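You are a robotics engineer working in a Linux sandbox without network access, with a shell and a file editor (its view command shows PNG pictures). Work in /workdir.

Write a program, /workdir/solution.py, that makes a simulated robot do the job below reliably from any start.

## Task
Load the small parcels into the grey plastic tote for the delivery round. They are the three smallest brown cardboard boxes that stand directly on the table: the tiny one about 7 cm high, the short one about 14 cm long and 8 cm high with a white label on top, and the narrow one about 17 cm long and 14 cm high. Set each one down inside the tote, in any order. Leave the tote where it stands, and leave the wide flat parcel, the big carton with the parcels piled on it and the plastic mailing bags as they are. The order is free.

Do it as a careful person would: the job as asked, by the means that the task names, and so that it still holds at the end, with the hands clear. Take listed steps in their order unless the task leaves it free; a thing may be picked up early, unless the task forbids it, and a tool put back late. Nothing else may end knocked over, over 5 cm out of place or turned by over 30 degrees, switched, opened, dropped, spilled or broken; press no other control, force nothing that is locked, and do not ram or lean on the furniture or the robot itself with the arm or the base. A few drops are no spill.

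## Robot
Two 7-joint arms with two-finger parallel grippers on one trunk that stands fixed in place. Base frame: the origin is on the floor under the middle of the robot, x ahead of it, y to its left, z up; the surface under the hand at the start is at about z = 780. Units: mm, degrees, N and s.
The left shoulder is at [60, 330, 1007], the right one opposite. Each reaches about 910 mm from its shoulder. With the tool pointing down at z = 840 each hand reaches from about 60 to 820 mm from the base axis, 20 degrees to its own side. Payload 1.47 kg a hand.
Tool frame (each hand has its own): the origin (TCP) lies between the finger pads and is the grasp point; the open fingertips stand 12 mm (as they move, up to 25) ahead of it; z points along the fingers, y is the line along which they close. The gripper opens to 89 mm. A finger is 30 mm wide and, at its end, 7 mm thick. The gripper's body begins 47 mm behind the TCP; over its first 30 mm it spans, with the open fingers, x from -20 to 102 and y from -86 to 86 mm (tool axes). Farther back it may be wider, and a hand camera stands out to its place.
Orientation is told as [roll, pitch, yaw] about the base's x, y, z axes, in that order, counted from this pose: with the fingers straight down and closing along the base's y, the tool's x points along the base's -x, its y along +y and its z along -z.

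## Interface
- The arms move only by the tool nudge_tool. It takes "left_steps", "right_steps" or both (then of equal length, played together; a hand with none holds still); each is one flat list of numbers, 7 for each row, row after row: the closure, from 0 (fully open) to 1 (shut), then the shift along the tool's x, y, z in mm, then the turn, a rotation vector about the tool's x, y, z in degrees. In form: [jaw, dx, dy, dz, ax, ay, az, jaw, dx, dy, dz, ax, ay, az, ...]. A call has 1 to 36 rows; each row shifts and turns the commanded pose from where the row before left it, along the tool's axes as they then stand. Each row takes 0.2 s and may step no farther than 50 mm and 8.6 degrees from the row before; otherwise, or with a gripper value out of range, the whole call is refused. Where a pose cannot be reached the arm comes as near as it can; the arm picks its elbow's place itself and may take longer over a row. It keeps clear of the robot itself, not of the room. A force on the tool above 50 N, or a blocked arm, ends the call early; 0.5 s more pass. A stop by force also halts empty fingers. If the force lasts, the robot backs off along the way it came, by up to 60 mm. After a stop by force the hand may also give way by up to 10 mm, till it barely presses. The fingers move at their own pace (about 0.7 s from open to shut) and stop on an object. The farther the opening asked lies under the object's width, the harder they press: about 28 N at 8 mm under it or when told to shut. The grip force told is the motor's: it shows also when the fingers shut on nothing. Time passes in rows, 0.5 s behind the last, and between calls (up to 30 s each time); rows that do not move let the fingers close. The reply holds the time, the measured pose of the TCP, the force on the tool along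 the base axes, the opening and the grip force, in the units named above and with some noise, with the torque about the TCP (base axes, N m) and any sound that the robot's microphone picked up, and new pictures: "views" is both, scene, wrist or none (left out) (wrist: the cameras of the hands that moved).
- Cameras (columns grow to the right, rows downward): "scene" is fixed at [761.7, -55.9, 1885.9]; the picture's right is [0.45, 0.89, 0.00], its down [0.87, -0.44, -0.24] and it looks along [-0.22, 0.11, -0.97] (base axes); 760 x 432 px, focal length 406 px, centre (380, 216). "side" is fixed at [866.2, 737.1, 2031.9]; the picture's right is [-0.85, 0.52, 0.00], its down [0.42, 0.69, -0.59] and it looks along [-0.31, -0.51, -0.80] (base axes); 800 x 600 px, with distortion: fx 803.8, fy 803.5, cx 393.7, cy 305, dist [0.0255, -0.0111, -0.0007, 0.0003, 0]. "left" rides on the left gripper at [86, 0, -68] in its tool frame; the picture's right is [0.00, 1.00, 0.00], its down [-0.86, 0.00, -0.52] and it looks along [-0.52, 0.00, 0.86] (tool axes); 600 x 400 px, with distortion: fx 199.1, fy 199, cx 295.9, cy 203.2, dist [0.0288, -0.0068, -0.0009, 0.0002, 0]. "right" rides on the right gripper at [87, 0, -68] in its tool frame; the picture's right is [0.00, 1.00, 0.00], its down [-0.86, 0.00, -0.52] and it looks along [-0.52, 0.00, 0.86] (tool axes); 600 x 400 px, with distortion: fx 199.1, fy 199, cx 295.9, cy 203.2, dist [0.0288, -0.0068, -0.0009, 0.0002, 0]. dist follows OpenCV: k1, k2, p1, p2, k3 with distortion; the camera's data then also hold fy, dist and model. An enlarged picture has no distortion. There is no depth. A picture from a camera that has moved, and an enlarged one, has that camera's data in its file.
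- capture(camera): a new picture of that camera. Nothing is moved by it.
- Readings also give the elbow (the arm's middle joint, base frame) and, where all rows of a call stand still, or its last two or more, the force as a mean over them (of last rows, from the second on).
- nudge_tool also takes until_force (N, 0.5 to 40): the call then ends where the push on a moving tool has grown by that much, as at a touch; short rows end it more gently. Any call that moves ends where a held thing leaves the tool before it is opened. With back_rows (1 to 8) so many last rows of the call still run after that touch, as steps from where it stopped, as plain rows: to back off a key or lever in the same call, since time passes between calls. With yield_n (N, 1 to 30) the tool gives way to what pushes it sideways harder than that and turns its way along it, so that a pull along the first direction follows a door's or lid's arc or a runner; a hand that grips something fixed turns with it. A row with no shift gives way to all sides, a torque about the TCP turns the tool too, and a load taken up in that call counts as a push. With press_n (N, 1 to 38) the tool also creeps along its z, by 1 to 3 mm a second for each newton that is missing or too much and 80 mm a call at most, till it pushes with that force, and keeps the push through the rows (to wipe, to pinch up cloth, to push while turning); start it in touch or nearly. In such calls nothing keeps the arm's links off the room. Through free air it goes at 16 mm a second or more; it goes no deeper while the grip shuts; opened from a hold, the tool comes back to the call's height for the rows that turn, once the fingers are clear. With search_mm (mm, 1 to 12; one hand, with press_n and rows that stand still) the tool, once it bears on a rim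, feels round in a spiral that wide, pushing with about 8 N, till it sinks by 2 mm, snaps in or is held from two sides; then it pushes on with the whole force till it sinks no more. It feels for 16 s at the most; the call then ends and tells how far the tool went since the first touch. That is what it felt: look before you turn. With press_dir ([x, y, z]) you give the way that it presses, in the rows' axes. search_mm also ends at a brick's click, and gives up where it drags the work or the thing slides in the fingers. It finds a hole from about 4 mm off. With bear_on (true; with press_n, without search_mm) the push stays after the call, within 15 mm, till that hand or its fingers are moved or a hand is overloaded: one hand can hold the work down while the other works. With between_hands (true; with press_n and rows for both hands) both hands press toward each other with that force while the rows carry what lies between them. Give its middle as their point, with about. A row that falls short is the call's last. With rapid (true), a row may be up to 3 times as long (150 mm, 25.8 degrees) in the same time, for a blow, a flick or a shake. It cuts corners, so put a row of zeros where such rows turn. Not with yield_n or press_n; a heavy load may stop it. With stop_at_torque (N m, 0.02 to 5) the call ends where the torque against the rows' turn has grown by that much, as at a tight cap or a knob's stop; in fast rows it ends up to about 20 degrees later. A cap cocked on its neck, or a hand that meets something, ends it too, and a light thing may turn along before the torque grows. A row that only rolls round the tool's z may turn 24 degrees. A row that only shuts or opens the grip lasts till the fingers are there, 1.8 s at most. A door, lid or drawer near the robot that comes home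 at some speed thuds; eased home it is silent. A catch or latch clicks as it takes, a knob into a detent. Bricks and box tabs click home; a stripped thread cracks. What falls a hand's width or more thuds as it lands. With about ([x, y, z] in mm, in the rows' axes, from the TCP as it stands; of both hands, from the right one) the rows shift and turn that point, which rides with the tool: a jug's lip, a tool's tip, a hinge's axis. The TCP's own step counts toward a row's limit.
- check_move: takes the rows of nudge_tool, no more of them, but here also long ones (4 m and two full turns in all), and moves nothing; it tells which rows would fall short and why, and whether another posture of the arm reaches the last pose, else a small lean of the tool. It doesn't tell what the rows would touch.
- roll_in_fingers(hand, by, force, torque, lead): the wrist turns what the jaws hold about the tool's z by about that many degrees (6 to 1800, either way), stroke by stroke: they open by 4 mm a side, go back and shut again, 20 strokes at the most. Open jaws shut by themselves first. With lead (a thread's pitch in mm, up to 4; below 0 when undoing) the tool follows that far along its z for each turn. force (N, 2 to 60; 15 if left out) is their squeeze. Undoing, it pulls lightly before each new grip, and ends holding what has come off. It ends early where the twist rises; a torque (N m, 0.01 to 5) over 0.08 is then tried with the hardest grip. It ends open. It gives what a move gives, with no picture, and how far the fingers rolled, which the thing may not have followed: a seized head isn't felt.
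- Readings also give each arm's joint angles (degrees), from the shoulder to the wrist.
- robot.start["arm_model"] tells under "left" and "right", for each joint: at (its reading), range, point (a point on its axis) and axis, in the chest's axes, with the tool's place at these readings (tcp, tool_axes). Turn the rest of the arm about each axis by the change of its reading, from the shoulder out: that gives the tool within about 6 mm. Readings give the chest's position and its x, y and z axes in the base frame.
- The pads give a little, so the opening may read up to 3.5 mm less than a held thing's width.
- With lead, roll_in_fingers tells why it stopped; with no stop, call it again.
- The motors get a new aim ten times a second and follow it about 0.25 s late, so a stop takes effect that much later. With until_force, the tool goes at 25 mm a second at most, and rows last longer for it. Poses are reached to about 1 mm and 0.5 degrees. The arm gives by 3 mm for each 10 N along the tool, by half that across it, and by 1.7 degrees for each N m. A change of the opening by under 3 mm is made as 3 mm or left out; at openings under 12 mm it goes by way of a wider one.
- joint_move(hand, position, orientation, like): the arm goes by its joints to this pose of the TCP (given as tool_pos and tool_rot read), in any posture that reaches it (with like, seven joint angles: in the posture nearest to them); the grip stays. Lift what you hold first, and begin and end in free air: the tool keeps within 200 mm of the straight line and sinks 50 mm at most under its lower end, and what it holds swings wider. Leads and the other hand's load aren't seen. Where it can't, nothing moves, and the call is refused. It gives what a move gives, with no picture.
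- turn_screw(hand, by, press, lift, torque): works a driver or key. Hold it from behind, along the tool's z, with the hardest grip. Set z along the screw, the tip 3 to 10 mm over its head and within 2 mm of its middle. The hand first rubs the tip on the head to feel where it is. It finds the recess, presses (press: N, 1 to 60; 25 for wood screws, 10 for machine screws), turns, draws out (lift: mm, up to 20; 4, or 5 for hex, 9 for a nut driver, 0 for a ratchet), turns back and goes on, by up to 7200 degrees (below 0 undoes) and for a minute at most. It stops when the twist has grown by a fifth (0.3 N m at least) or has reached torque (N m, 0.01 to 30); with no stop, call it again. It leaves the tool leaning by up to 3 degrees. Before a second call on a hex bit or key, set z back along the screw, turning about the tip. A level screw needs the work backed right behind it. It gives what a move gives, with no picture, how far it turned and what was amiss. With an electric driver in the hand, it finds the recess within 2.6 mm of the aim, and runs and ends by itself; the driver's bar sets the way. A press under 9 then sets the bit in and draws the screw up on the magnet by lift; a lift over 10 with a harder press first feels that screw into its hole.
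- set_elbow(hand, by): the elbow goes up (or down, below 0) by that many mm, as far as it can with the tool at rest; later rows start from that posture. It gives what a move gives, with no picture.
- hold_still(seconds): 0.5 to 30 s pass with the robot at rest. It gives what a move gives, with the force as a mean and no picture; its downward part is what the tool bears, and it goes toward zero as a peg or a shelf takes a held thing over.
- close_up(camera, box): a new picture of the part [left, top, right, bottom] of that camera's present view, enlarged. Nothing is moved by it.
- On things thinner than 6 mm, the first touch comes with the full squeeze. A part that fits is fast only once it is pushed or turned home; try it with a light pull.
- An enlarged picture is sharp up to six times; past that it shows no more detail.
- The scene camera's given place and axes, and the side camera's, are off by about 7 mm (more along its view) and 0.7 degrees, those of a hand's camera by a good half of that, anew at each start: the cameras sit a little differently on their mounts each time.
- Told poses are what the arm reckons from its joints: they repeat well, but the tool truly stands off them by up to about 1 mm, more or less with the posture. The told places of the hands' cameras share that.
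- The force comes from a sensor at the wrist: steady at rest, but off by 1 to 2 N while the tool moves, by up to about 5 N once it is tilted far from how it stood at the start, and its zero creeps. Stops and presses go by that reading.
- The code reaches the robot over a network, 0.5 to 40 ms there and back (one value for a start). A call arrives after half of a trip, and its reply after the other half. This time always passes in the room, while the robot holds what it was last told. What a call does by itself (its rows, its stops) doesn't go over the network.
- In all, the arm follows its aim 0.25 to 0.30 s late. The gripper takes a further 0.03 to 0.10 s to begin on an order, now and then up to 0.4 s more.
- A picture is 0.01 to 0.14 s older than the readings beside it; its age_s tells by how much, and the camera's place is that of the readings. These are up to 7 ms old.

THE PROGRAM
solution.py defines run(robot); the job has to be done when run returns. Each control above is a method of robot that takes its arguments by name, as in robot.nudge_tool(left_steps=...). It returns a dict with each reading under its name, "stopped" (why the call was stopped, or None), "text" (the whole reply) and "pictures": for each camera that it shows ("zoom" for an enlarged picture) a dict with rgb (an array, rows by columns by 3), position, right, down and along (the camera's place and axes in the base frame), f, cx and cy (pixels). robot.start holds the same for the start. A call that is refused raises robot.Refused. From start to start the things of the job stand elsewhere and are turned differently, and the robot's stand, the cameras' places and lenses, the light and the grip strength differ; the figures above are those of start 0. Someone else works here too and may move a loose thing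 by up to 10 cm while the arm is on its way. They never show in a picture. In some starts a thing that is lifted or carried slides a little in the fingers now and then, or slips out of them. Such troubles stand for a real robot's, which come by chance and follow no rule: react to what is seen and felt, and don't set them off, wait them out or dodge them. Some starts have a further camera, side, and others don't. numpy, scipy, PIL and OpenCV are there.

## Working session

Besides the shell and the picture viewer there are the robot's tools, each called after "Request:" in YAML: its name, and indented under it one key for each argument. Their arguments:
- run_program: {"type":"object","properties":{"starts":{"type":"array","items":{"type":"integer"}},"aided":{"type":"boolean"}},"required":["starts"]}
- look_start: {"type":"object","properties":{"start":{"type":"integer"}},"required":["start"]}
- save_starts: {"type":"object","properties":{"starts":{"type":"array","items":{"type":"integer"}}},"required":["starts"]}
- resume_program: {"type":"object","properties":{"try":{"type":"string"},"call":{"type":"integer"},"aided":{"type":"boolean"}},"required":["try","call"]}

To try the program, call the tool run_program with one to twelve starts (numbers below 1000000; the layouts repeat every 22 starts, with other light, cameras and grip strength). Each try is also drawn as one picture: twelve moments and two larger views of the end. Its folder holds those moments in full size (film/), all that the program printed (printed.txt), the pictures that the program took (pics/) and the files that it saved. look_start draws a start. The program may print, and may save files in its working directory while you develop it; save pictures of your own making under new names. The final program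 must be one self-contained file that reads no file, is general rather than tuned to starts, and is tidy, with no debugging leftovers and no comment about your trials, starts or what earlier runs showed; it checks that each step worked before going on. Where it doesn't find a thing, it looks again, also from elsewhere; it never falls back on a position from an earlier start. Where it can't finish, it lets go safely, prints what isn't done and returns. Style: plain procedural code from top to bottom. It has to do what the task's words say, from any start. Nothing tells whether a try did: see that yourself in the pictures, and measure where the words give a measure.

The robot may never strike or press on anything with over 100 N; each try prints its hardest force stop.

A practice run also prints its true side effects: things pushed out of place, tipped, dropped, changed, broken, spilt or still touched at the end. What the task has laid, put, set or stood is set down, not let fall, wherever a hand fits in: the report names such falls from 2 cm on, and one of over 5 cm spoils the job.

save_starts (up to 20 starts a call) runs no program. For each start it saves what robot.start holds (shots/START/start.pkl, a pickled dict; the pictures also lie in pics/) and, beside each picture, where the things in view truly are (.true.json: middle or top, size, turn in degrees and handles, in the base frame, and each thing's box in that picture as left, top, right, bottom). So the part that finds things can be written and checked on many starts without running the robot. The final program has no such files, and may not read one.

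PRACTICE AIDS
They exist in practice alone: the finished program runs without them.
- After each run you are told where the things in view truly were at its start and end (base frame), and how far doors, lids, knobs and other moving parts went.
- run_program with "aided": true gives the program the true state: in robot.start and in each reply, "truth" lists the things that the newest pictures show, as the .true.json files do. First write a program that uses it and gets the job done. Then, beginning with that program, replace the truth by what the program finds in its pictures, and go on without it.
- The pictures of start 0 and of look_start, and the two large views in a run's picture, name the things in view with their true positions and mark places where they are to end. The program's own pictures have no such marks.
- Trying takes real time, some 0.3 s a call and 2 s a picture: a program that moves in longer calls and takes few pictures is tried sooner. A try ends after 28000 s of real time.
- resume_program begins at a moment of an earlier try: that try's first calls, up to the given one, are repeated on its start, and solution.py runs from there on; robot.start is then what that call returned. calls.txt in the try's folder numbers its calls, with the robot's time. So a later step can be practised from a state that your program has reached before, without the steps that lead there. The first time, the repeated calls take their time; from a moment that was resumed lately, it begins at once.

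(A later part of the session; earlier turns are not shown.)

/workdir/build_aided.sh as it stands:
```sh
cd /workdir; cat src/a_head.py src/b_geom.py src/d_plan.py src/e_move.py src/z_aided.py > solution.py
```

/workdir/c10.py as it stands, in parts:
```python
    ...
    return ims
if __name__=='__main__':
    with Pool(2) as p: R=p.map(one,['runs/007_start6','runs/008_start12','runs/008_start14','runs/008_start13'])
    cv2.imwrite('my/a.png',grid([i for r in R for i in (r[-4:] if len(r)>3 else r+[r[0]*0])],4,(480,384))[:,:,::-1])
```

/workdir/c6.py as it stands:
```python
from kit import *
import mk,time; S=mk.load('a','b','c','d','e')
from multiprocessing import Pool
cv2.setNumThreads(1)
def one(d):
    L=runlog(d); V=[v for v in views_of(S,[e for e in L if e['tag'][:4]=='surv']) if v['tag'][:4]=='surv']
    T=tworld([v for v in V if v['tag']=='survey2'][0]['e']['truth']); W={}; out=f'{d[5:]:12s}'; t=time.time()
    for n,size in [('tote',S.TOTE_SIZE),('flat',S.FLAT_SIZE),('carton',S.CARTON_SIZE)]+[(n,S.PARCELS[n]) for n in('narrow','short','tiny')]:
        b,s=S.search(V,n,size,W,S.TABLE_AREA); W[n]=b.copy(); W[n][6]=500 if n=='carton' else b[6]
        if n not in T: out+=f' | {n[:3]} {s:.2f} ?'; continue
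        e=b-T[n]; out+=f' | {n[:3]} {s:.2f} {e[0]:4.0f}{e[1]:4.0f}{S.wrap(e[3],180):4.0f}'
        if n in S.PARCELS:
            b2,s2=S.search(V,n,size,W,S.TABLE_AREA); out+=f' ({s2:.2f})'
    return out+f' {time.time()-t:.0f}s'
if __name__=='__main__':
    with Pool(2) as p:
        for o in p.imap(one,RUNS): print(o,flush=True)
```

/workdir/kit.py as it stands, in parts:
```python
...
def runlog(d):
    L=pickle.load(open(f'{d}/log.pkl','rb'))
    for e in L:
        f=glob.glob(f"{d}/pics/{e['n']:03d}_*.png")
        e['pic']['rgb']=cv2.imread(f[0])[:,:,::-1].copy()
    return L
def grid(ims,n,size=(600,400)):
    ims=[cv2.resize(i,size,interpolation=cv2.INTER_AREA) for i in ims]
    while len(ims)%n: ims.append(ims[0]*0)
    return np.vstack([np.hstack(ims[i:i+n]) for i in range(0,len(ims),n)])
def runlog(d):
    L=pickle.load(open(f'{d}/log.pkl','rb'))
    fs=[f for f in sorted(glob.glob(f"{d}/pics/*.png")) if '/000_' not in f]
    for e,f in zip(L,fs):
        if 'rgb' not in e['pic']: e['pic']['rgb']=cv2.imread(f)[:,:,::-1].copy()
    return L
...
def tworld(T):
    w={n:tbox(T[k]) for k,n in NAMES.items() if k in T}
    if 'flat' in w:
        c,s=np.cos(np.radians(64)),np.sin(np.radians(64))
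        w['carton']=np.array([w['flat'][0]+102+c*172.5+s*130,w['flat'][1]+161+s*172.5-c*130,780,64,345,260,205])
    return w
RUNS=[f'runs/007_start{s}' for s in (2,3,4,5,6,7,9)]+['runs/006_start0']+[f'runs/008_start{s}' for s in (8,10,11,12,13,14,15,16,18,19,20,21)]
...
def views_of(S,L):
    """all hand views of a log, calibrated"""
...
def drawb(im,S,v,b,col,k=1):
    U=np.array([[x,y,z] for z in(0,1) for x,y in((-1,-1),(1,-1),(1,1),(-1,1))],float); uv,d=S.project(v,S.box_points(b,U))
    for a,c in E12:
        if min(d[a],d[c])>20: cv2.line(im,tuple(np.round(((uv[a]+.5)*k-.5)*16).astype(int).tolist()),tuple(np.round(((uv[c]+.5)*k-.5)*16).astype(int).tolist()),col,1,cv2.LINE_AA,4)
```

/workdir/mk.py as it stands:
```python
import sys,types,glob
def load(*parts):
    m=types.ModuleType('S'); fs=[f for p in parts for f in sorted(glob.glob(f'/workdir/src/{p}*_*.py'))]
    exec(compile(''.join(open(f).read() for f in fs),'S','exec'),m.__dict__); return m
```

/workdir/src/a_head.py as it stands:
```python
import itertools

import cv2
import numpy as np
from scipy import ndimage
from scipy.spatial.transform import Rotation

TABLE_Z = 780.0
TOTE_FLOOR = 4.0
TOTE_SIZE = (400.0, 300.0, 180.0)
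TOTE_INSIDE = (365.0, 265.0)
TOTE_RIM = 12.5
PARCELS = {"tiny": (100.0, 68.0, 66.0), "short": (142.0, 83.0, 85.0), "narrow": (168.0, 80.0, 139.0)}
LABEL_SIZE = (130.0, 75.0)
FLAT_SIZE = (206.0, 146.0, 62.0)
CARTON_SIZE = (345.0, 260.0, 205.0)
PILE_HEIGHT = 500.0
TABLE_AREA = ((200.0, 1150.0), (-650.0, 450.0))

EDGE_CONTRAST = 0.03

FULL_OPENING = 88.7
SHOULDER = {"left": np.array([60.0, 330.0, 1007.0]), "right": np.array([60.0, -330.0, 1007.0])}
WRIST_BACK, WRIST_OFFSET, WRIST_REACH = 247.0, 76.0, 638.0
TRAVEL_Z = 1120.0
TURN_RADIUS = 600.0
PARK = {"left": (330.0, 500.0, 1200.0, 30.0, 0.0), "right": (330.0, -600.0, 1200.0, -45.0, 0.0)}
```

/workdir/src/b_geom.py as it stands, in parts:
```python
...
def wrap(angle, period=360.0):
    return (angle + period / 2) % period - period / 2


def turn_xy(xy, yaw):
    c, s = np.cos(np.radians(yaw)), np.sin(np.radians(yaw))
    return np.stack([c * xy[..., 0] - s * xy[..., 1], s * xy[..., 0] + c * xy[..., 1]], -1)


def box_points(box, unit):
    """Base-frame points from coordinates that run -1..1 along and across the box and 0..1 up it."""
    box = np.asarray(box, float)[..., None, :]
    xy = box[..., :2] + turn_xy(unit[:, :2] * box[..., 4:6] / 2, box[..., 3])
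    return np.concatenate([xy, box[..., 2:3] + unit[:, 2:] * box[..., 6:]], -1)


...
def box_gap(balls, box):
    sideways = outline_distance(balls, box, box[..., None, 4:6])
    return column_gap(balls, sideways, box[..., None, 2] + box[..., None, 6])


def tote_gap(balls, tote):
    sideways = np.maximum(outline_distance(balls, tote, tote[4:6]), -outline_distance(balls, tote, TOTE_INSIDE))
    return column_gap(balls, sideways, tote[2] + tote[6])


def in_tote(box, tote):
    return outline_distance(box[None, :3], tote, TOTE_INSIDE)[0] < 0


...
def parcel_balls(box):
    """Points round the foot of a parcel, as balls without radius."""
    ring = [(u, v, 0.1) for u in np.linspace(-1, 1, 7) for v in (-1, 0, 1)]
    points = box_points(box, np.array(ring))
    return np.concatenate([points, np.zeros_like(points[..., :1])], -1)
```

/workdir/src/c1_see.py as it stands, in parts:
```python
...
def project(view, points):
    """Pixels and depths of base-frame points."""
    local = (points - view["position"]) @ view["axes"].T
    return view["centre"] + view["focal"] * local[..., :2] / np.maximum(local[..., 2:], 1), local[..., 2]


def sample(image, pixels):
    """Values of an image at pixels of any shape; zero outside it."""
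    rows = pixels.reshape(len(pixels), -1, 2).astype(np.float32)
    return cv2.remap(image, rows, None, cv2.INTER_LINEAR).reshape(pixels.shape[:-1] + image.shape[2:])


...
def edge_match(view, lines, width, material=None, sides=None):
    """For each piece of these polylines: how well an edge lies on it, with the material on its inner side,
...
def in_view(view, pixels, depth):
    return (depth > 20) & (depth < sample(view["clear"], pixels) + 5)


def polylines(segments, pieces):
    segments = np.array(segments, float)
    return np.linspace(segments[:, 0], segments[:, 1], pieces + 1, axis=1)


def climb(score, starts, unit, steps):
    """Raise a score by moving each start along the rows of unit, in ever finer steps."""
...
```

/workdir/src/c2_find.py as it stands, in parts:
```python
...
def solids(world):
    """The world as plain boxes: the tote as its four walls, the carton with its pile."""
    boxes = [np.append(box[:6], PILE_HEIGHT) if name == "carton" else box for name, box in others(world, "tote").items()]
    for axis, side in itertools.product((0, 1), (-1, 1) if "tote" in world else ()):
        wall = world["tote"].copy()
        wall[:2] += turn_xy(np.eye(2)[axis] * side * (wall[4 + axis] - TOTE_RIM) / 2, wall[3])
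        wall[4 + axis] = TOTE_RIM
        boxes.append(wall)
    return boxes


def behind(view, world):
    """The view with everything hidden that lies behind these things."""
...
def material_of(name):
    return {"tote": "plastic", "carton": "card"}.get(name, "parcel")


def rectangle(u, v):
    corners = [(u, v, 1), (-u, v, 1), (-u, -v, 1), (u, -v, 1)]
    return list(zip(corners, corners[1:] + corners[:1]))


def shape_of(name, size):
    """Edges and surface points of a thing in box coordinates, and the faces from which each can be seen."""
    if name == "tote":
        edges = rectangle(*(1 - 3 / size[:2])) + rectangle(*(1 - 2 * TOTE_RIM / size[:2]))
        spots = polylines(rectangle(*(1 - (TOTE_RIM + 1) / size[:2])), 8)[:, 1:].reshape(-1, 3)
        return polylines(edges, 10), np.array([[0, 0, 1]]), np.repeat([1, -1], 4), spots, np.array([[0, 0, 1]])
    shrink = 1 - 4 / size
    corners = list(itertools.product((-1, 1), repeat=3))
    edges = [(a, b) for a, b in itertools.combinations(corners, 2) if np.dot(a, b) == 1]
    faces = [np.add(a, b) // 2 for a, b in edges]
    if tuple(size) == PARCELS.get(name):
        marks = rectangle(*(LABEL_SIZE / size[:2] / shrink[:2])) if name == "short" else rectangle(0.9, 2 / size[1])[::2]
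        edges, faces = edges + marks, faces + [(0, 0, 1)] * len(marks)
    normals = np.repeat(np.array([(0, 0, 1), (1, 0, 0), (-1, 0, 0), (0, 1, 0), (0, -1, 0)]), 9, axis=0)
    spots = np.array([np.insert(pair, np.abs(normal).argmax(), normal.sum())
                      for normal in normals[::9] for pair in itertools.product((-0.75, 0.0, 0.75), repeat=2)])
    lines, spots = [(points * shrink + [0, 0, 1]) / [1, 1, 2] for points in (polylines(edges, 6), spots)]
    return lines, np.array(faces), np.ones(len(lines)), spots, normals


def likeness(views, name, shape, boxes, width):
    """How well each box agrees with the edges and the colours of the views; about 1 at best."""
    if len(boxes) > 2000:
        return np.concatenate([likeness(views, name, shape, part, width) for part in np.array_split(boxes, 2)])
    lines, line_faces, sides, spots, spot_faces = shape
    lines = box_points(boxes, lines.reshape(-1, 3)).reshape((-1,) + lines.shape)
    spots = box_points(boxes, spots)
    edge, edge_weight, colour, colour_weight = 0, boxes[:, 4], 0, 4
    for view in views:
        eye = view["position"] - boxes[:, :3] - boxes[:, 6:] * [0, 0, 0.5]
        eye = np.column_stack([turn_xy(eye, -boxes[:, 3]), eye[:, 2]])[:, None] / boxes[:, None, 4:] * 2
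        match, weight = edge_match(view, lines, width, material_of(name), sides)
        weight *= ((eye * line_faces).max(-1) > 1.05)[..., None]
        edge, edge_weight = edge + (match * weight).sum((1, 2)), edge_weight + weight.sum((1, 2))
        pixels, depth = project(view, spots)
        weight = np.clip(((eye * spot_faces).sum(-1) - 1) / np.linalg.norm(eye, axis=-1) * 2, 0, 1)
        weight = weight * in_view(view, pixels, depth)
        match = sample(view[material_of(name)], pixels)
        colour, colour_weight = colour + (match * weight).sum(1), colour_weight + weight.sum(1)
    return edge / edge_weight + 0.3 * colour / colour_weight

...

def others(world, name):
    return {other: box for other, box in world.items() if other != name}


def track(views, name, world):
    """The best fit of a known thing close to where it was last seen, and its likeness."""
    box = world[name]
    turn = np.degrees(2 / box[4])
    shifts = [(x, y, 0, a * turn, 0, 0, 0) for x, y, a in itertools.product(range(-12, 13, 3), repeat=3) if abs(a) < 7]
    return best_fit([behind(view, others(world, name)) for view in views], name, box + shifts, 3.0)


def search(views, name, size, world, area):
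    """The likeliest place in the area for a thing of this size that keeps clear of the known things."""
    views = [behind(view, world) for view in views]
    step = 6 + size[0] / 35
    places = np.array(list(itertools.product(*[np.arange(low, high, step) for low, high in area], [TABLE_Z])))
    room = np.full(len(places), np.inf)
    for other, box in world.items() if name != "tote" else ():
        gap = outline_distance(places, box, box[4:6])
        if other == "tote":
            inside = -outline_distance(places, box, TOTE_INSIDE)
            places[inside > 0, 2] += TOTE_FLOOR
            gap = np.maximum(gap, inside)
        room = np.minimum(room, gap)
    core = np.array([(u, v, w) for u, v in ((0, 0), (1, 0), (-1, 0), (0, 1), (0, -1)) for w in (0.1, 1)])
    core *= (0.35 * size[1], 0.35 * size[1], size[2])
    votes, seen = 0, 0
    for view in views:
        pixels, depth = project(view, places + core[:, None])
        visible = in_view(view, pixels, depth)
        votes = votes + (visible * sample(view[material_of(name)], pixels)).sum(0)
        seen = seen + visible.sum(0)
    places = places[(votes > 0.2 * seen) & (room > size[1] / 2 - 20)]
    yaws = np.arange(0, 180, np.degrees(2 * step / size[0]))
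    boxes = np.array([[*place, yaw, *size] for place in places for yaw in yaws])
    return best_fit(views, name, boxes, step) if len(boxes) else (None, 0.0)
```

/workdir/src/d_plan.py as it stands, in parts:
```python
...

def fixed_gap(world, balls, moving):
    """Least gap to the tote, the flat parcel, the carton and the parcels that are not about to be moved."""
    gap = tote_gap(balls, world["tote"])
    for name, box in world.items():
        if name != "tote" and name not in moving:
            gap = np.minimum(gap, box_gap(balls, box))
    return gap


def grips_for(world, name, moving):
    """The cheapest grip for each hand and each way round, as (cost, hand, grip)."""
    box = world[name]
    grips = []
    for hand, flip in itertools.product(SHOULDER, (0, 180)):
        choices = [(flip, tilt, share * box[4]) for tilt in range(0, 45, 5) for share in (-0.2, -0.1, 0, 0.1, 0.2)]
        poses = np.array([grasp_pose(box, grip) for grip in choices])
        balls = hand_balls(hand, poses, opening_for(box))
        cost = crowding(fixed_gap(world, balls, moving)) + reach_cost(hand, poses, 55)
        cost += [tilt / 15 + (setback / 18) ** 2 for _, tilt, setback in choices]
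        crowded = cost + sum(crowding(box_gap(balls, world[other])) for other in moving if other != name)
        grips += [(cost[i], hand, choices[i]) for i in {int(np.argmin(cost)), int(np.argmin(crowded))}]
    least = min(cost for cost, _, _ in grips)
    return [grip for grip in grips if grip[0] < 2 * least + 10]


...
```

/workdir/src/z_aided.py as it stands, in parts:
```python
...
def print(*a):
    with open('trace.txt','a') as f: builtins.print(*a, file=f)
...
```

View /workdir/my/a.png

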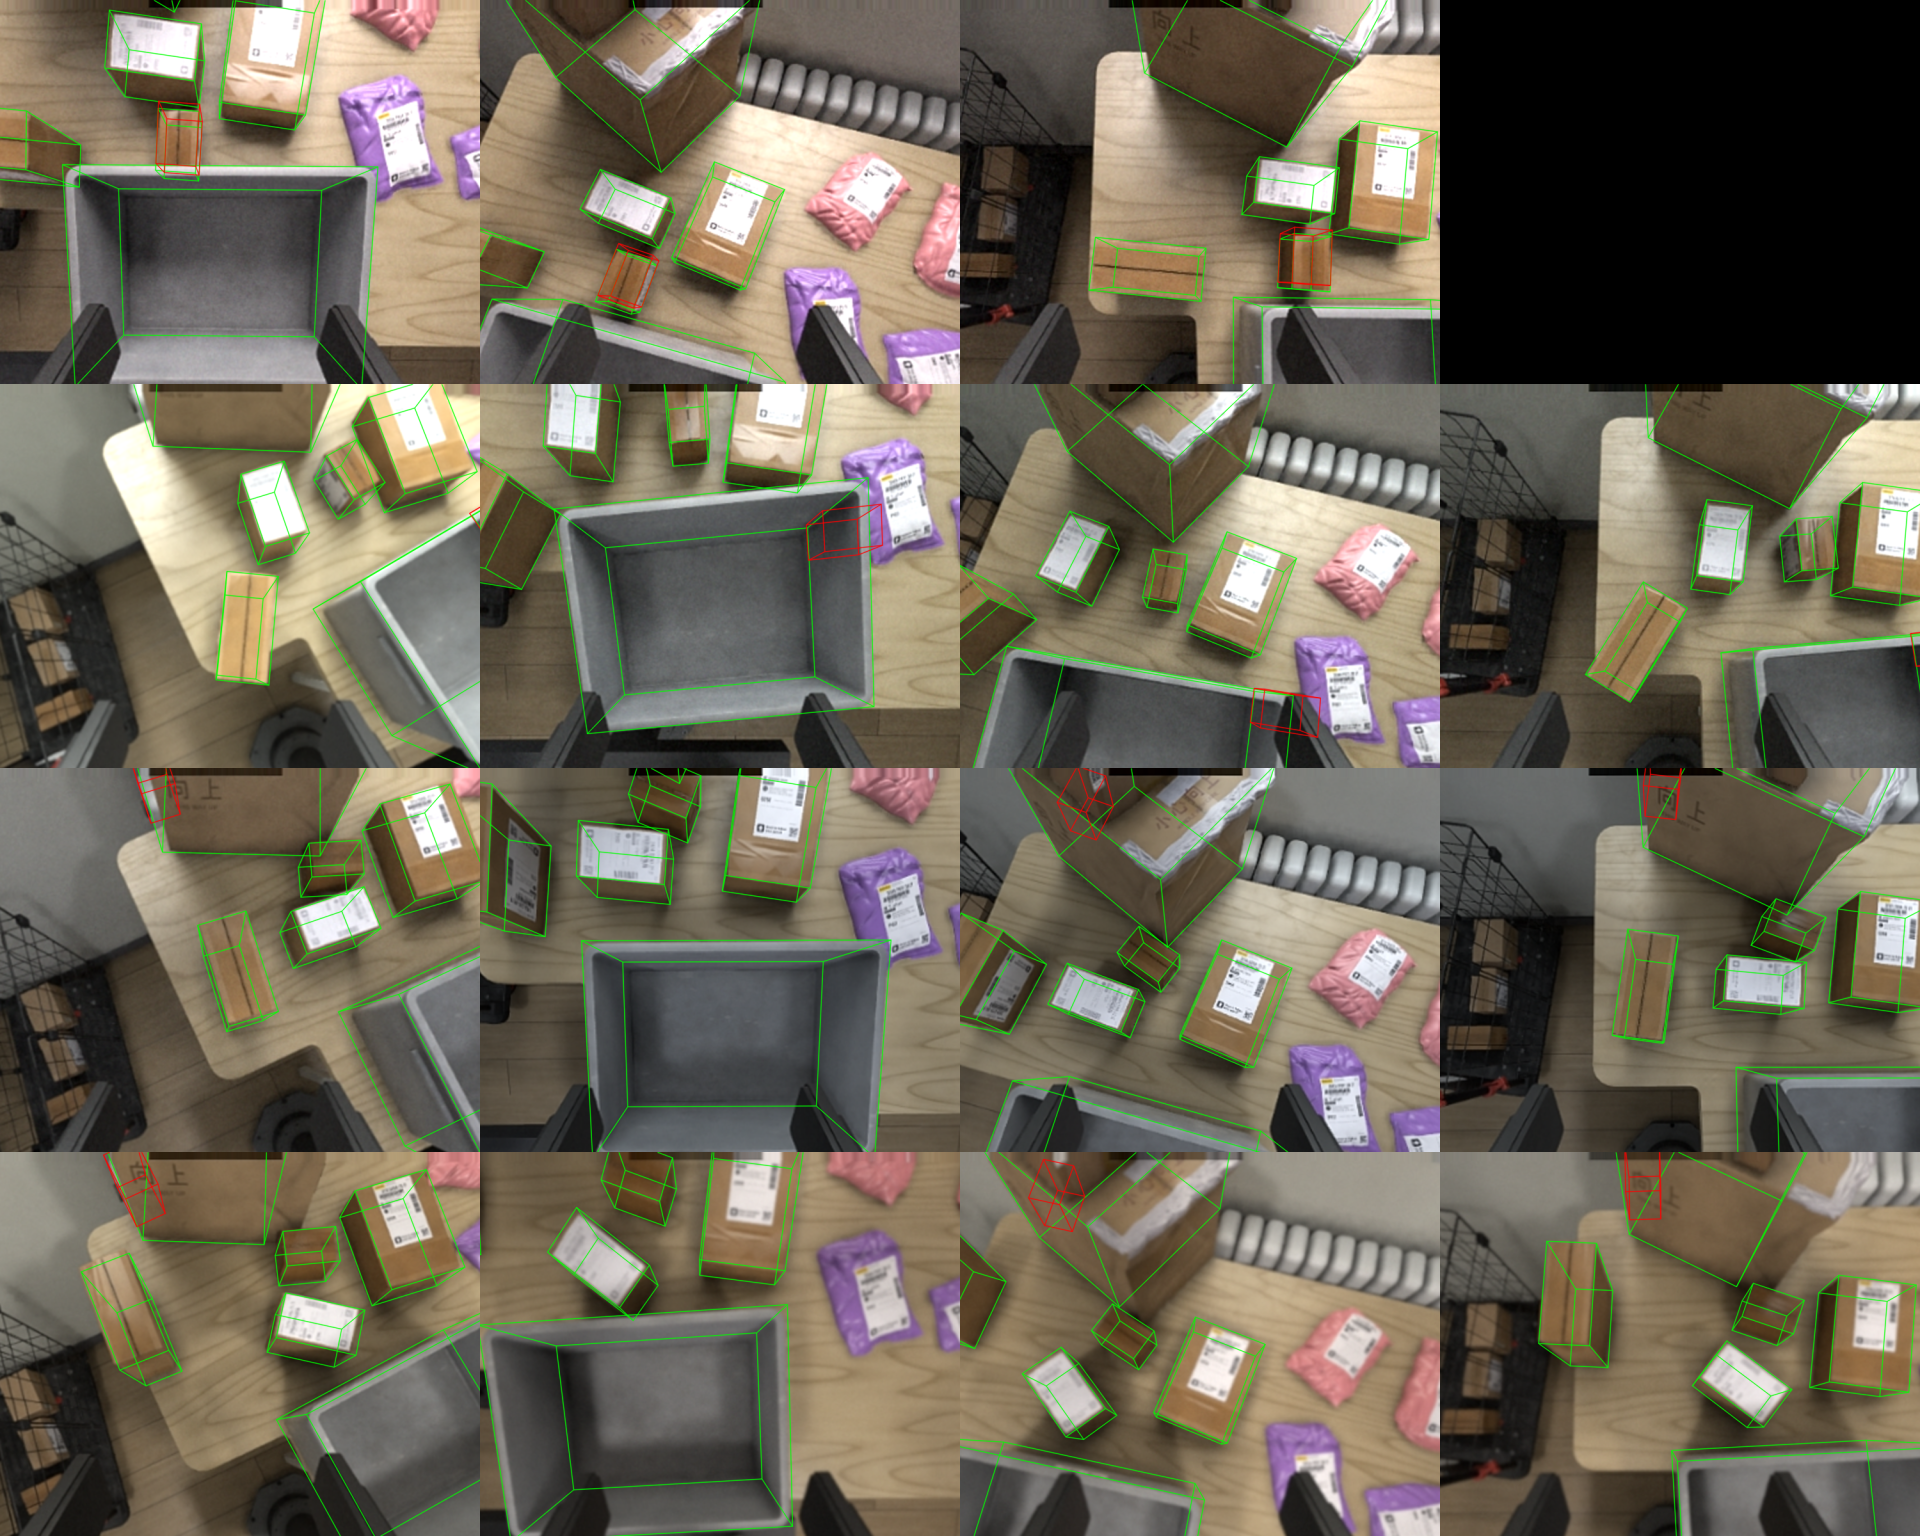

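```bash
cd /workdir && python - <<'E'
import re
p='src/c2_find.py'; s=open(p).read()
old=s[s.index('def shape_of'):s.index('def others')]
new='''def shape_of(name, size):
    """A thing's edges and colour spots in box coordinates, each with the faces from which it can be seen
    and with a sign: 1 where the thing's material lies on or within it, -1 where it must not."""
    if name == "tote":
        edges = rectangle(*(1 - 3 / size[:2])) + rectangle(*(1 - 2 * TOTE_RIM / size[:2]))
        spots = polylines(rectangle(*(1 - (TOTE_RIM + 1) / size[:2])), 8)[:, 1:].reshape(-1, 3)
        return polylines(edges, 10), np.array([[0, 0, 1]]), np.repeat([1, -1], 4), spots, np.array([[0, 0, 1]]), 1
    shrink = 1 - 4 / size
    corners = list(itertools.product((-1, 1), repeat=3))
    edges = [(a, b) for a, b in itertools.combinations(corners, 2) if np.dot(a, b) == 1]
    faces = [np.add(a, b) // 2 for a, b in edges]
    if tuple(size) == PARCELS.get(name):
        marks = rectangle(*(LABEL_SIZE / size[:2] / shrink[:2])) if name == "short" else rectangle(0.9, 2 / size[1])[::2]
        edges, faces = edges + marks, faces + [(0, 0, 1)] * len(marks)
    normals = np.repeat(np.array([(0, 0, 1), (1, 0, 0), (-1, 0, 0), (0, 1, 0), (0, -1, 0)]), 9, axis=0)
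    spots = np.array([np.insert(pair, np.abs(normal).argmax(), normal.sum())
                      for normal in normals[::9] for pair in itertools.product((-0.75, 0.0, 0.75), repeat=2)])
    low = spots[:, 2] < 0
    beside = spots[low] + 0.3 * normals[low] - [0, 0, 0.25]
    signs = np.repeat([1, -1], [len(spots), len(beside)])
    spots, normals = np.concatenate([spots, beside]), np.concatenate([normals, normals[low]])
    lines, spots = [(points * shrink + [0, 0, 1]) / [1, 1, 2] for points in (polylines(edges, 6), spots)]
    return lines, np.array(faces), np.ones(len(lines)), spots, normals, signs


def likeness(views, name, shape, boxes, width):
    """How well each box agrees with the edges and the colours of the views; about 1 at best."""
    if len(boxes) > 2000:
        return np.concatenate([likeness(views, name, shape, part, width) for part in np.array_split(boxes, 2)])
    lines, line_faces, line_signs, spots, spot_faces, spot_signs = shape
    lines = box_points(boxes, lines.reshape(-1, 3)).reshape((-1,) + lines.shape)
    spots = box_points(boxes, spots)
    edge, edge_weight, colour, colour_weight = 0, boxes[:, 4], 0, 4
    for view in views:
        eye = view["position"] - boxes[:, :3] - boxes[:, 6:] * [0, 0, 0.5]
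        eye = np.column_stack([turn_xy(eye, -boxes[:, 3]), eye[:, 2]])[:, None] / boxes[:, None, 4:] * 2
        match, weight = edge_match(view, lines, width, material_of(name), line_signs)
        weight *= ((eye * line_faces).max(-1) > 1.05)[..., None]
        edge, edge_weight = edge + (match * weight).sum((1, 2)), edge_weight + weight.sum((1, 2))
        pixels, depth = project(view, spots)
        weight = np.clip(((eye * spot_faces).sum(-1) - 1) / np.linalg.norm(eye, axis=-1) * 2, 0, 1)
        weight = weight * in_view(view, pixels, depth)
        match = sample(view[material_of(name)], pixels) * spot_signs
        colour, colour_weight = colour + (match * weight).sum(1), colour_weight + weight.sum(1)
    return edge / edge_weight + 0.3 * colour / colour_weight


def best_fit(views, name, world, boxes, spacing):
    """Settle the likeliest few of these boxes onto the edges near them; the best one and its likeness."""
    shape = shape_of(name, boxes[0, 4:])
    unit = np.eye(7)[[0, 1, 3]] * [1, 1, 1, np.degrees(2 / boxes[0, 4]), 1, 1, 1]
    boxes = boxes[np.argsort(-likeness(views, name, shape, boxes, "wide"))]
    starts = []
    while len(boxes) and len(starts) < 8:
        starts.append(boxes[0])
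        apart = np.abs(boxes[:, :2] - boxes[0, :2]).max(1) > 1.5 * spacing
        boxes = boxes[apart | (np.abs(wrap(boxes[:, 3] - boxes[0, 3], 180)) > 20)]
    boxes, _ = climb(lambda b: likeness(views, name, shape, b, "wide"), np.array(starts), unit, (spacing / 2, spacing / 4))
    boxes, scores = climb(lambda b: likeness(views, name, shape, b, "thin"), boxes, unit, (3, 1.2, 0.5, 0.2))
    if name != "tote":
        scores -= np.clip(-fixed_gap(world, parcel_balls(boxes)) - OVERLAP, 0, 20) / 40
    return boxes[scores.argmax()], scores.max()


'''
s=s.replace(old,new)
s=s.replace('''    return best_fit([behind(view, others(world, name)) for view in views], name, box + shifts, 3.0)''','''    rest = others(world, name)
    return best_fit([behind(view, rest) for view in views], name, rest, box + shifts, 3.0)''')
s=s.replace("best_fit(views, name, boxes, step)","best_fit(views, name, world, boxes, step)")
open(p,'w').write(s)
p='src/d_plan.py'; s=open(p).read()
old=s[s.index('def fixed_gap'):s.index('def grips_for')]
s=s.replace(old,'')
s=s.replace('fixed_gap(world, balls, moving)','fixed_gap(others(world, *moving), balls)')
open(p,'w').write(s)
p='src/c2_find.py'; s=open(p).read()
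old=s[s.index('def others'):s.index('def track')]
s=s.replace(old,'')
s=s.replace('''    boxes = [np.append(box[:6], PILE_HEIGHT) if name == "carton" else box for name, box in others(world, "tote").items()]
''','''    boxes = [bulk(name, box) for name, box in others(world, "tote").items()]
''')
open(p,'w').write(s)
p='src/b_geom.py'; s=open(p).read()
s=s.replace('''def in_tote(box''','''def others(world, *names):
    return {name: box for name, box in world.items() if name not in names}


def bulk(name, box):
    """The room that a thing takes up: the carton counts with its pile."""
    return np.append(box[:6], PILE_HEIGHT) if name == "carton" else box


def fixed_gap(world, balls):
    """Least gap between balls and any of these things."""
    gaps = [tote_gap(balls, box) if name == "tote" else box_gap(balls, bulk(name, box)) for name, box in world.items()]
    return np.min(gaps + [np.full(balls.shape[:-2], np.inf)], axis=0)


def in_tote(box''')
s=s.replace('''    """Points round the foot of a parcel, as balls without radius."""
    ring = [(u, v, 0.1) for u in np.linspace(-1, 1, 7) for v in (-1, 0, 1)]''','''    """Points over the foot of a parcel, as balls without radius."""
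    ring = [(u, v, 0.1) for u in np.linspace(-1, 1, 7) for v in (-1, 0, 1)]''')
open(p,'w').write(s)
p='src/a_head.py'; s=open(p).read()
s=s.replace("EDGE_CONTRAST = 0.03\n","EDGE_CONTRAST = 0.03\nOVERLAP = 6.0\n").replace("from scipy import ndimage\n","")
open(p,'w').write(s)
E
sed -i 's/; W\[n\]\[6\]=500 if n==.carton. else b\[6\]//' c6.py; time python c6.py; grep -h -A1 ASK runs/00[56]*/trace.txt | grep -o 'ASK.*\|w=[0-9.]* g=[0-9.]*' | head -30 | tr '\n' ' '
```

```text
007_start2   | tot 0.97    4   0   0 | fla 0.96    4   1   0 | car 0.52   -1   8  -1 | nar 0.71    0  -1   0 (0.33) | sho 0.90    1   0  -1 (0.51) | tin 0.77    4   2   1 (0.52) 9s
007_start3   | tot 0.88    4  -1   0 | fla 0.94    5   0  -0 | car 0.61   -0   6  -2 | nar 0.67    3  -2   2 (0.38) | sho 0.87    4   1   0 (0.38) | tin 0.81    5   2   1 (0.38) 11s
007_start4   | tot 0.90   -1   2   1 | fla 0.89   -4   4   0 | car 0.52  -12   7  -2 | nar 0.70   -2  -1  -1 (0.40) | sho 0.86   -2   3  -0 (0.46) | tin 0.73   -4   3   1 (0.43) 21s
007_start5   | tot 0.92    3   1  -0 | fla 0.98    3  -0   0 | car 0.55   -1   7  -2 | nar 0.79    4  -0  -1 (0.36) | sho 0.94    5   2  -0 (0.36) | tin 0.76    4   1  -0 (0.31) 9s
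007_start6   | tot 0.90    0   1  -0 | fla 0.88   -2  -0  -0 | car 0.52   -7   1  -2 | nar 0.79    2   1  -0 (0.33) | sho 0.80    0  -2   0 (0.44) | tin 0.74   -1   0  -1 (0.34) 10s
007_start7   | tot 0.85    6   2   0 | fla 0.87    8   5   0 | car 0.48   13   6   5 | nar 0.73    2   3   1 (0.43) | sho 0.85    6   7   1 (0.47) | tin 0.78    9   7   1 (0.48) 17s
007_start9   | tot 0.86    1   3  -1 | fla 0.88   -3   2  -0 | car 0.51   -3   1  -2 | nar 0.61    3   2  -2 (0.32) | sho 0.86    2   2   0 (0.32) | tin 0.75   -1   0  -1 (0.41) 13s
006_start0   | tot 0.85    4   2   0 | fla 0.99    6   3   0 | car 0.58    0  10  -2 | nar 0.71    2   6   2 (0.36) | sho 0.94    6   4   1 (0.37) | tin 0.78    6   5   1 (0.38) 11s
008_start8   | tot 0.84    3   2   0 | fla 0.90    2   2   0 | car 0.62   -4   7  -2 | nar 0.86    2   0  -1 (0.35) | sho 0.90    2   2   1 (0.35) | tin 0.78    2   1  -0 (0.43) 27s
008_start10  | tot 0.85    1   3   0 | fla 0.82    1   4   0 | car 0.55   -7  11  -3 | nar 0.63    0   4  -0 (0.39) | sho 0.81    1   3  -0 (0.38) | tin 0.69    1   3  -1 (0.44) 18s
008_start11  | tot 0.81    0  -1  -0 | fla 0.95   -3  -2   0 | car 0.66   -9  -0  -2 | nar 0.74   -0  -3   1 (0.46) | sho 0.88   -0  -2   0 (0.42) | tin 0.76   -1  -3  -1 (0.51) 27s
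008_start12  | tot 0.87    0   1  -1 | fla 0.80   -3   0   0 | car 0.64   -4   1  -2 | nar 0.81    1  -1  -0 (0.44) | sho 0.85    0  -2   0 (0.41) | tin 0.69 -193-284 -88 (0.62) 13s
008_start13  | tot 0.74    1  -2   0 | fla 0.92    1   2   1 | car 0.55   45  14  89 | nar 0.76   -6  -2   2 (0.42) | sho 0.86   -1  -2   0 (0.44) | tin 0.71    0   1   2 (0.44) 21s
008_start14  | tot 0.81    1  -0  -0 | fla 0.88   -0  -1  -0 | car 0.57   -2   3  -1 | nar 0.82   -2  -2   0 (0.32) | sho 0.87   -0  -1   0 (0.37) | tin 0.67   -0  -0  -0 (0.35) 15s
008_start15  | tot 0.92   -1   1  -0 | fla 0.93   -3  -1  -0 | car 0.67   -7   4  -2 | nar 0.69   -1  -1   0 (0.29) | sho 0.95   -1  -2  -0 (0.36) | tin 0.76   -2  -0  -0 (0.36) 11s
008_start16  | tot 0.84    0   2   0 | fla 0.91   -1   4  -0 | car 0.52   -5   7  -2 | nar 0.84   -1   1   0 (0.39) | sho 0.91    0   4   1 (0.30) | tin 0.69   -2   3  -0 (0.32) 13s
008_start18  | tot 0.88    3   1   0 | fla 0.90    3   1   0 | car 0.58   -2   6  -1 | nar 0.74    2  -0  -0 (0.27) | sho 0.93    4   1   1 (0.33) | tin 0.77    3   1   1 (0.34) 13s
008_start19  | tot 0.84   -1   1  -0 | fla 0.99   -3   4   0 | car 0.55   39  13  90 | nar 0.77   -3  -0  -0 (0.30) | sho 0.99   -1   1   1 (0.43) | tin 0.79   -3   3   0 (0.45) 17s
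008_start20  | tot 0.93   -1   1  -0 | fla 0.76   -3   2  -0 | car 0.53   -8   7  -2 | nar 0.81   -5   1   1 (0.32) | sho 0.85   -2   1   1 (0.39) | tin 0.61   -4   2   1 (0.35) 17s
008_start21  | tot 0.80    2   0   0 | fla 1.04    0  -0   0 | car 0.63   -4   5  -2 | nar 0.79    3  -2  -0 (0.31) | sho 1.00    1   0   0 (0.51) | tin 0.84    1  -2   0 (0.39) 13s
ASK 83.0 w=83.2 g=0.2 ASK 82.5 w=83.2 g=0.6 ASK 82.0 w=82.8 g=1.8 ASK 81.5 w=82.8 g=2.5 ASK 81.0 w=82.4 g=4.6 ASK 80.5 w=82.4 g=3.9 ASK 83.0 w=82.8 g=0.0 ASK 82.5 w=82.8 g=0.1 ASK 82.0 w=82.1 g=0.7 ASK 81.5 w=82.1 g=1.1 ASK 81.0 w=82.1 g=2.2 ASK 80.5 w=82.1 g=2.9 ASK 83.0 w=82.9 g=0.1 ASK 82.5 w=82.9 g=0.0 ASK 82.0 w=82.9 g=1.4 
real	2m49.269s
user	5m24.028s
sys	0m2.385s
```

```bash
cd /workdir && cat > c11.py <<'E'
from kit import *
import mk,time,sys; S=mk.load('a','b','c','d','e')
from multiprocessing import Pool
cv2.setNumThreads(1)
def one(d):
    L=runlog(d); V=[v for v in views_of(S,[e for e in L if e['tag'][:4]=='surv']) if v['tag'][:4]=='surv']
    T=tworld([v for v in V if v['tag']=='survey2'][0]['e']['truth']); W={}
    for n,size in [('tote',S.TOTE_SIZE),('flat',S.FLAT_SIZE),('carton',S.CARTON_SIZE)]:
        b,s=S.search(V,n,size,W,S.TABLE_AREA); W[n]=b.copy()
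    b2,s2=S.track(V,'carton',dict(W,carton=T['carton'])); print(d,b.round(),s,b2.round(),s2)
    ims=[]
    for v in [V[0],V[-2],V[-1]]:
        im=cv2.resize(np.clip(v['rgb']*1.6,0,255).astype(np.uint8),None,fx=2,fy=2,interpolation=cv2.INTER_CUBIC)
        m=cv2.resize(np.repeat(((v['card']+1)*127).astype(np.uint8)[...,None],3,2),None,fx=2,fy=2)
        for i in (im,m):
            drawb(i,S,v,b,(255,0,0),2); drawb(i,S,v,b2,(0,255,0),2)
        ims.append(np.vstack([im[:330,300:900],m[:330,300:900]]))
    return ims
if __name__=='__main__':
    with Pool(2) as p: R=p.map(one,['runs/008_start19','runs/008_start13'])
    cv2.imwrite('my/a.png',grid([i for r in R for i in r],3,(600,660))[:,:,::-1])
E
python c11.py
```

```text
runs/008_start13 [1115.  -62.  780.  153.  345.  260.  205.] 0.5491802384044734 [1065.  -67.  780.   61.  345.  260.  205.] 0.5342540343232456
runs/008_start19 [1110. -113.  780.  154.  345.  260.  205.] 0.5490736708331414 [1062. -118.  780.   62.  345.  260.  205.] 0.546177681444806
```

View /workdir/my/a.png

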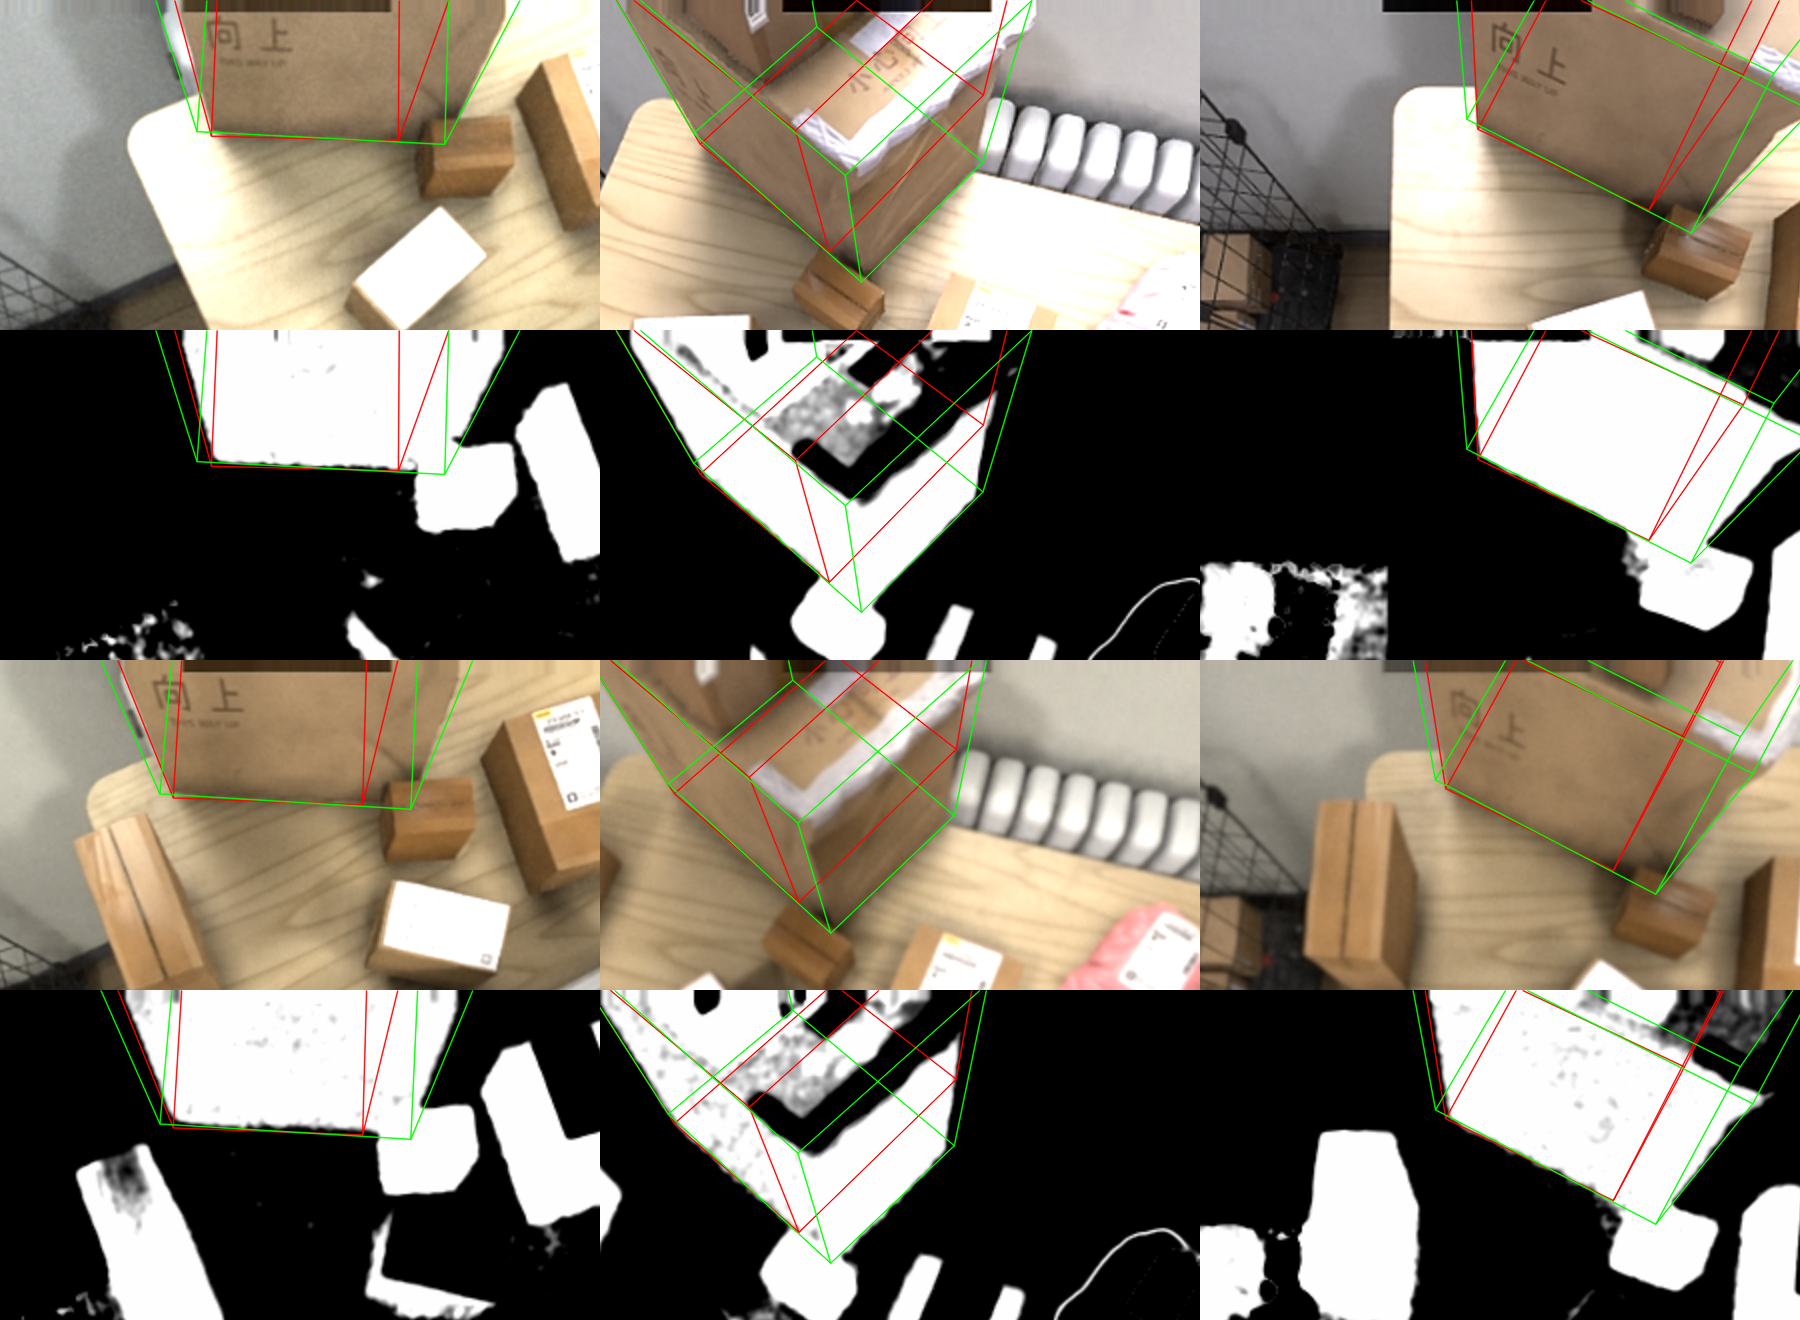

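```bash
cd /workdir && cat > c12.py <<'E'
from kit import *
import mk,time,sys; S=mk.load('a','b','c','d','e')
from multiprocessing import Pool
cv2.setNumThreads(1)
def one(d):
    L=runlog(d); V=[v for v in views_of(S,[e for e in L if e['tag'][:4]=='surv']) if v['tag'][:4]=='surv']
    T=tworld([v for v in V if v['tag']=='survey2'][0]['e']['truth']); c=T.pop('carton')
    V=[S.behind(v,T) for v in V]
    sh=S.shape_of('carton',c[4:])
    st=np.array([c+[*S.turn_xy(np.array([dl/2+a,-dw/2]),64.),0,-1,dl,dw,dh] for dl in(-30,-15,0) for dw in(-20,0) for dh in(-15,0) for a in (0,8)])
    for w,steps in(('wide',(6,3)),('thin',(3,1.5,.7))):
      for it in range(2):
        for U in (np.eye(7)[[0,1,3,4]]*[1,1,1,.3,2,2,2],np.eye(7)[[0,1,5,6]]*[1,1,1,.3,2,2,1]):
            st,s=S.climb(lambda b:S.likeness(V,'carton',sh,b,w),st,U,steps)
    b=st[s.argmax()]; cor=S.box_points(b,np.array([[-1,1,0.]]))[0]-S.box_points(c,np.array([[-1,1,0.]]))[0]
    return np.r_[b[3:],cor[:2],s.max()]
if __name__=='__main__':
    np.set_printoptions(precision=2,suppress=True,linewidth=200)
    with Pool(2) as p: R=np.array(p.map(one,RUNS))
    print(R); print(np.median(R,0))
E
python c12.py
```

```text
[[ 65.28 333.   237.4  227.4    3.52   3.31   0.72]
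 [ 63.66 333.2  237.4  215.6   -0.93   6.41   0.76]
 [ 62.76 331.6  239.   233.5  -13.87  11.73   0.66]
 [ 62.79 328.4  240.   218.5   -5.    10.5    0.72]
 [ 62.1  330.   242.2  235.8  -11.46  10.36   0.68]
 [ 63.93 330.2  242.   215.5    3.14  14.25   0.64]
 [ 62.55 327.2  246.4  231.3   -7.06  10.21   0.73]
 [ 62.97 331.6  242.   235.8   -1.94  14.76   0.74]
 [ 63.24 328.6  239.   235.7   -4.2   11.21   0.74]
 [ 62.55 327.2  241.8  236.5   -8.53  16.16   0.69]
 [ 62.1  333.   237.8  234.9  -12.9    9.25   0.79]
 [ 62.07 334.6  231.   213.1   -8.01   7.94   0.77]
 [ 64.11 328.6  243.4  229.    -0.54  11.33   0.7 ]
 [ 63.03 327.   240.   234.3   -7.1   10.46   0.77]
 [ 62.55 324.   242.   233.5  -11.29  11.57   0.84]
 [ 62.76 325.4  240.4  238.8  -10.68  14.42   0.71]
 [ 63.   331.6  240.   220.    -6.99  10.4    0.73]
 [ 62.79 325.6  240.   233.5  -12.46  14.04   0.76]
 [ 62.31 325.4  239.2  232.7  -16.53  13.01   0.68]
 [ 62.58 327.   237.   237.3   -7.79  11.14   0.78]]
[ 62.77 328.6  240.   233.5   -7.45  11.17   0.73]
```

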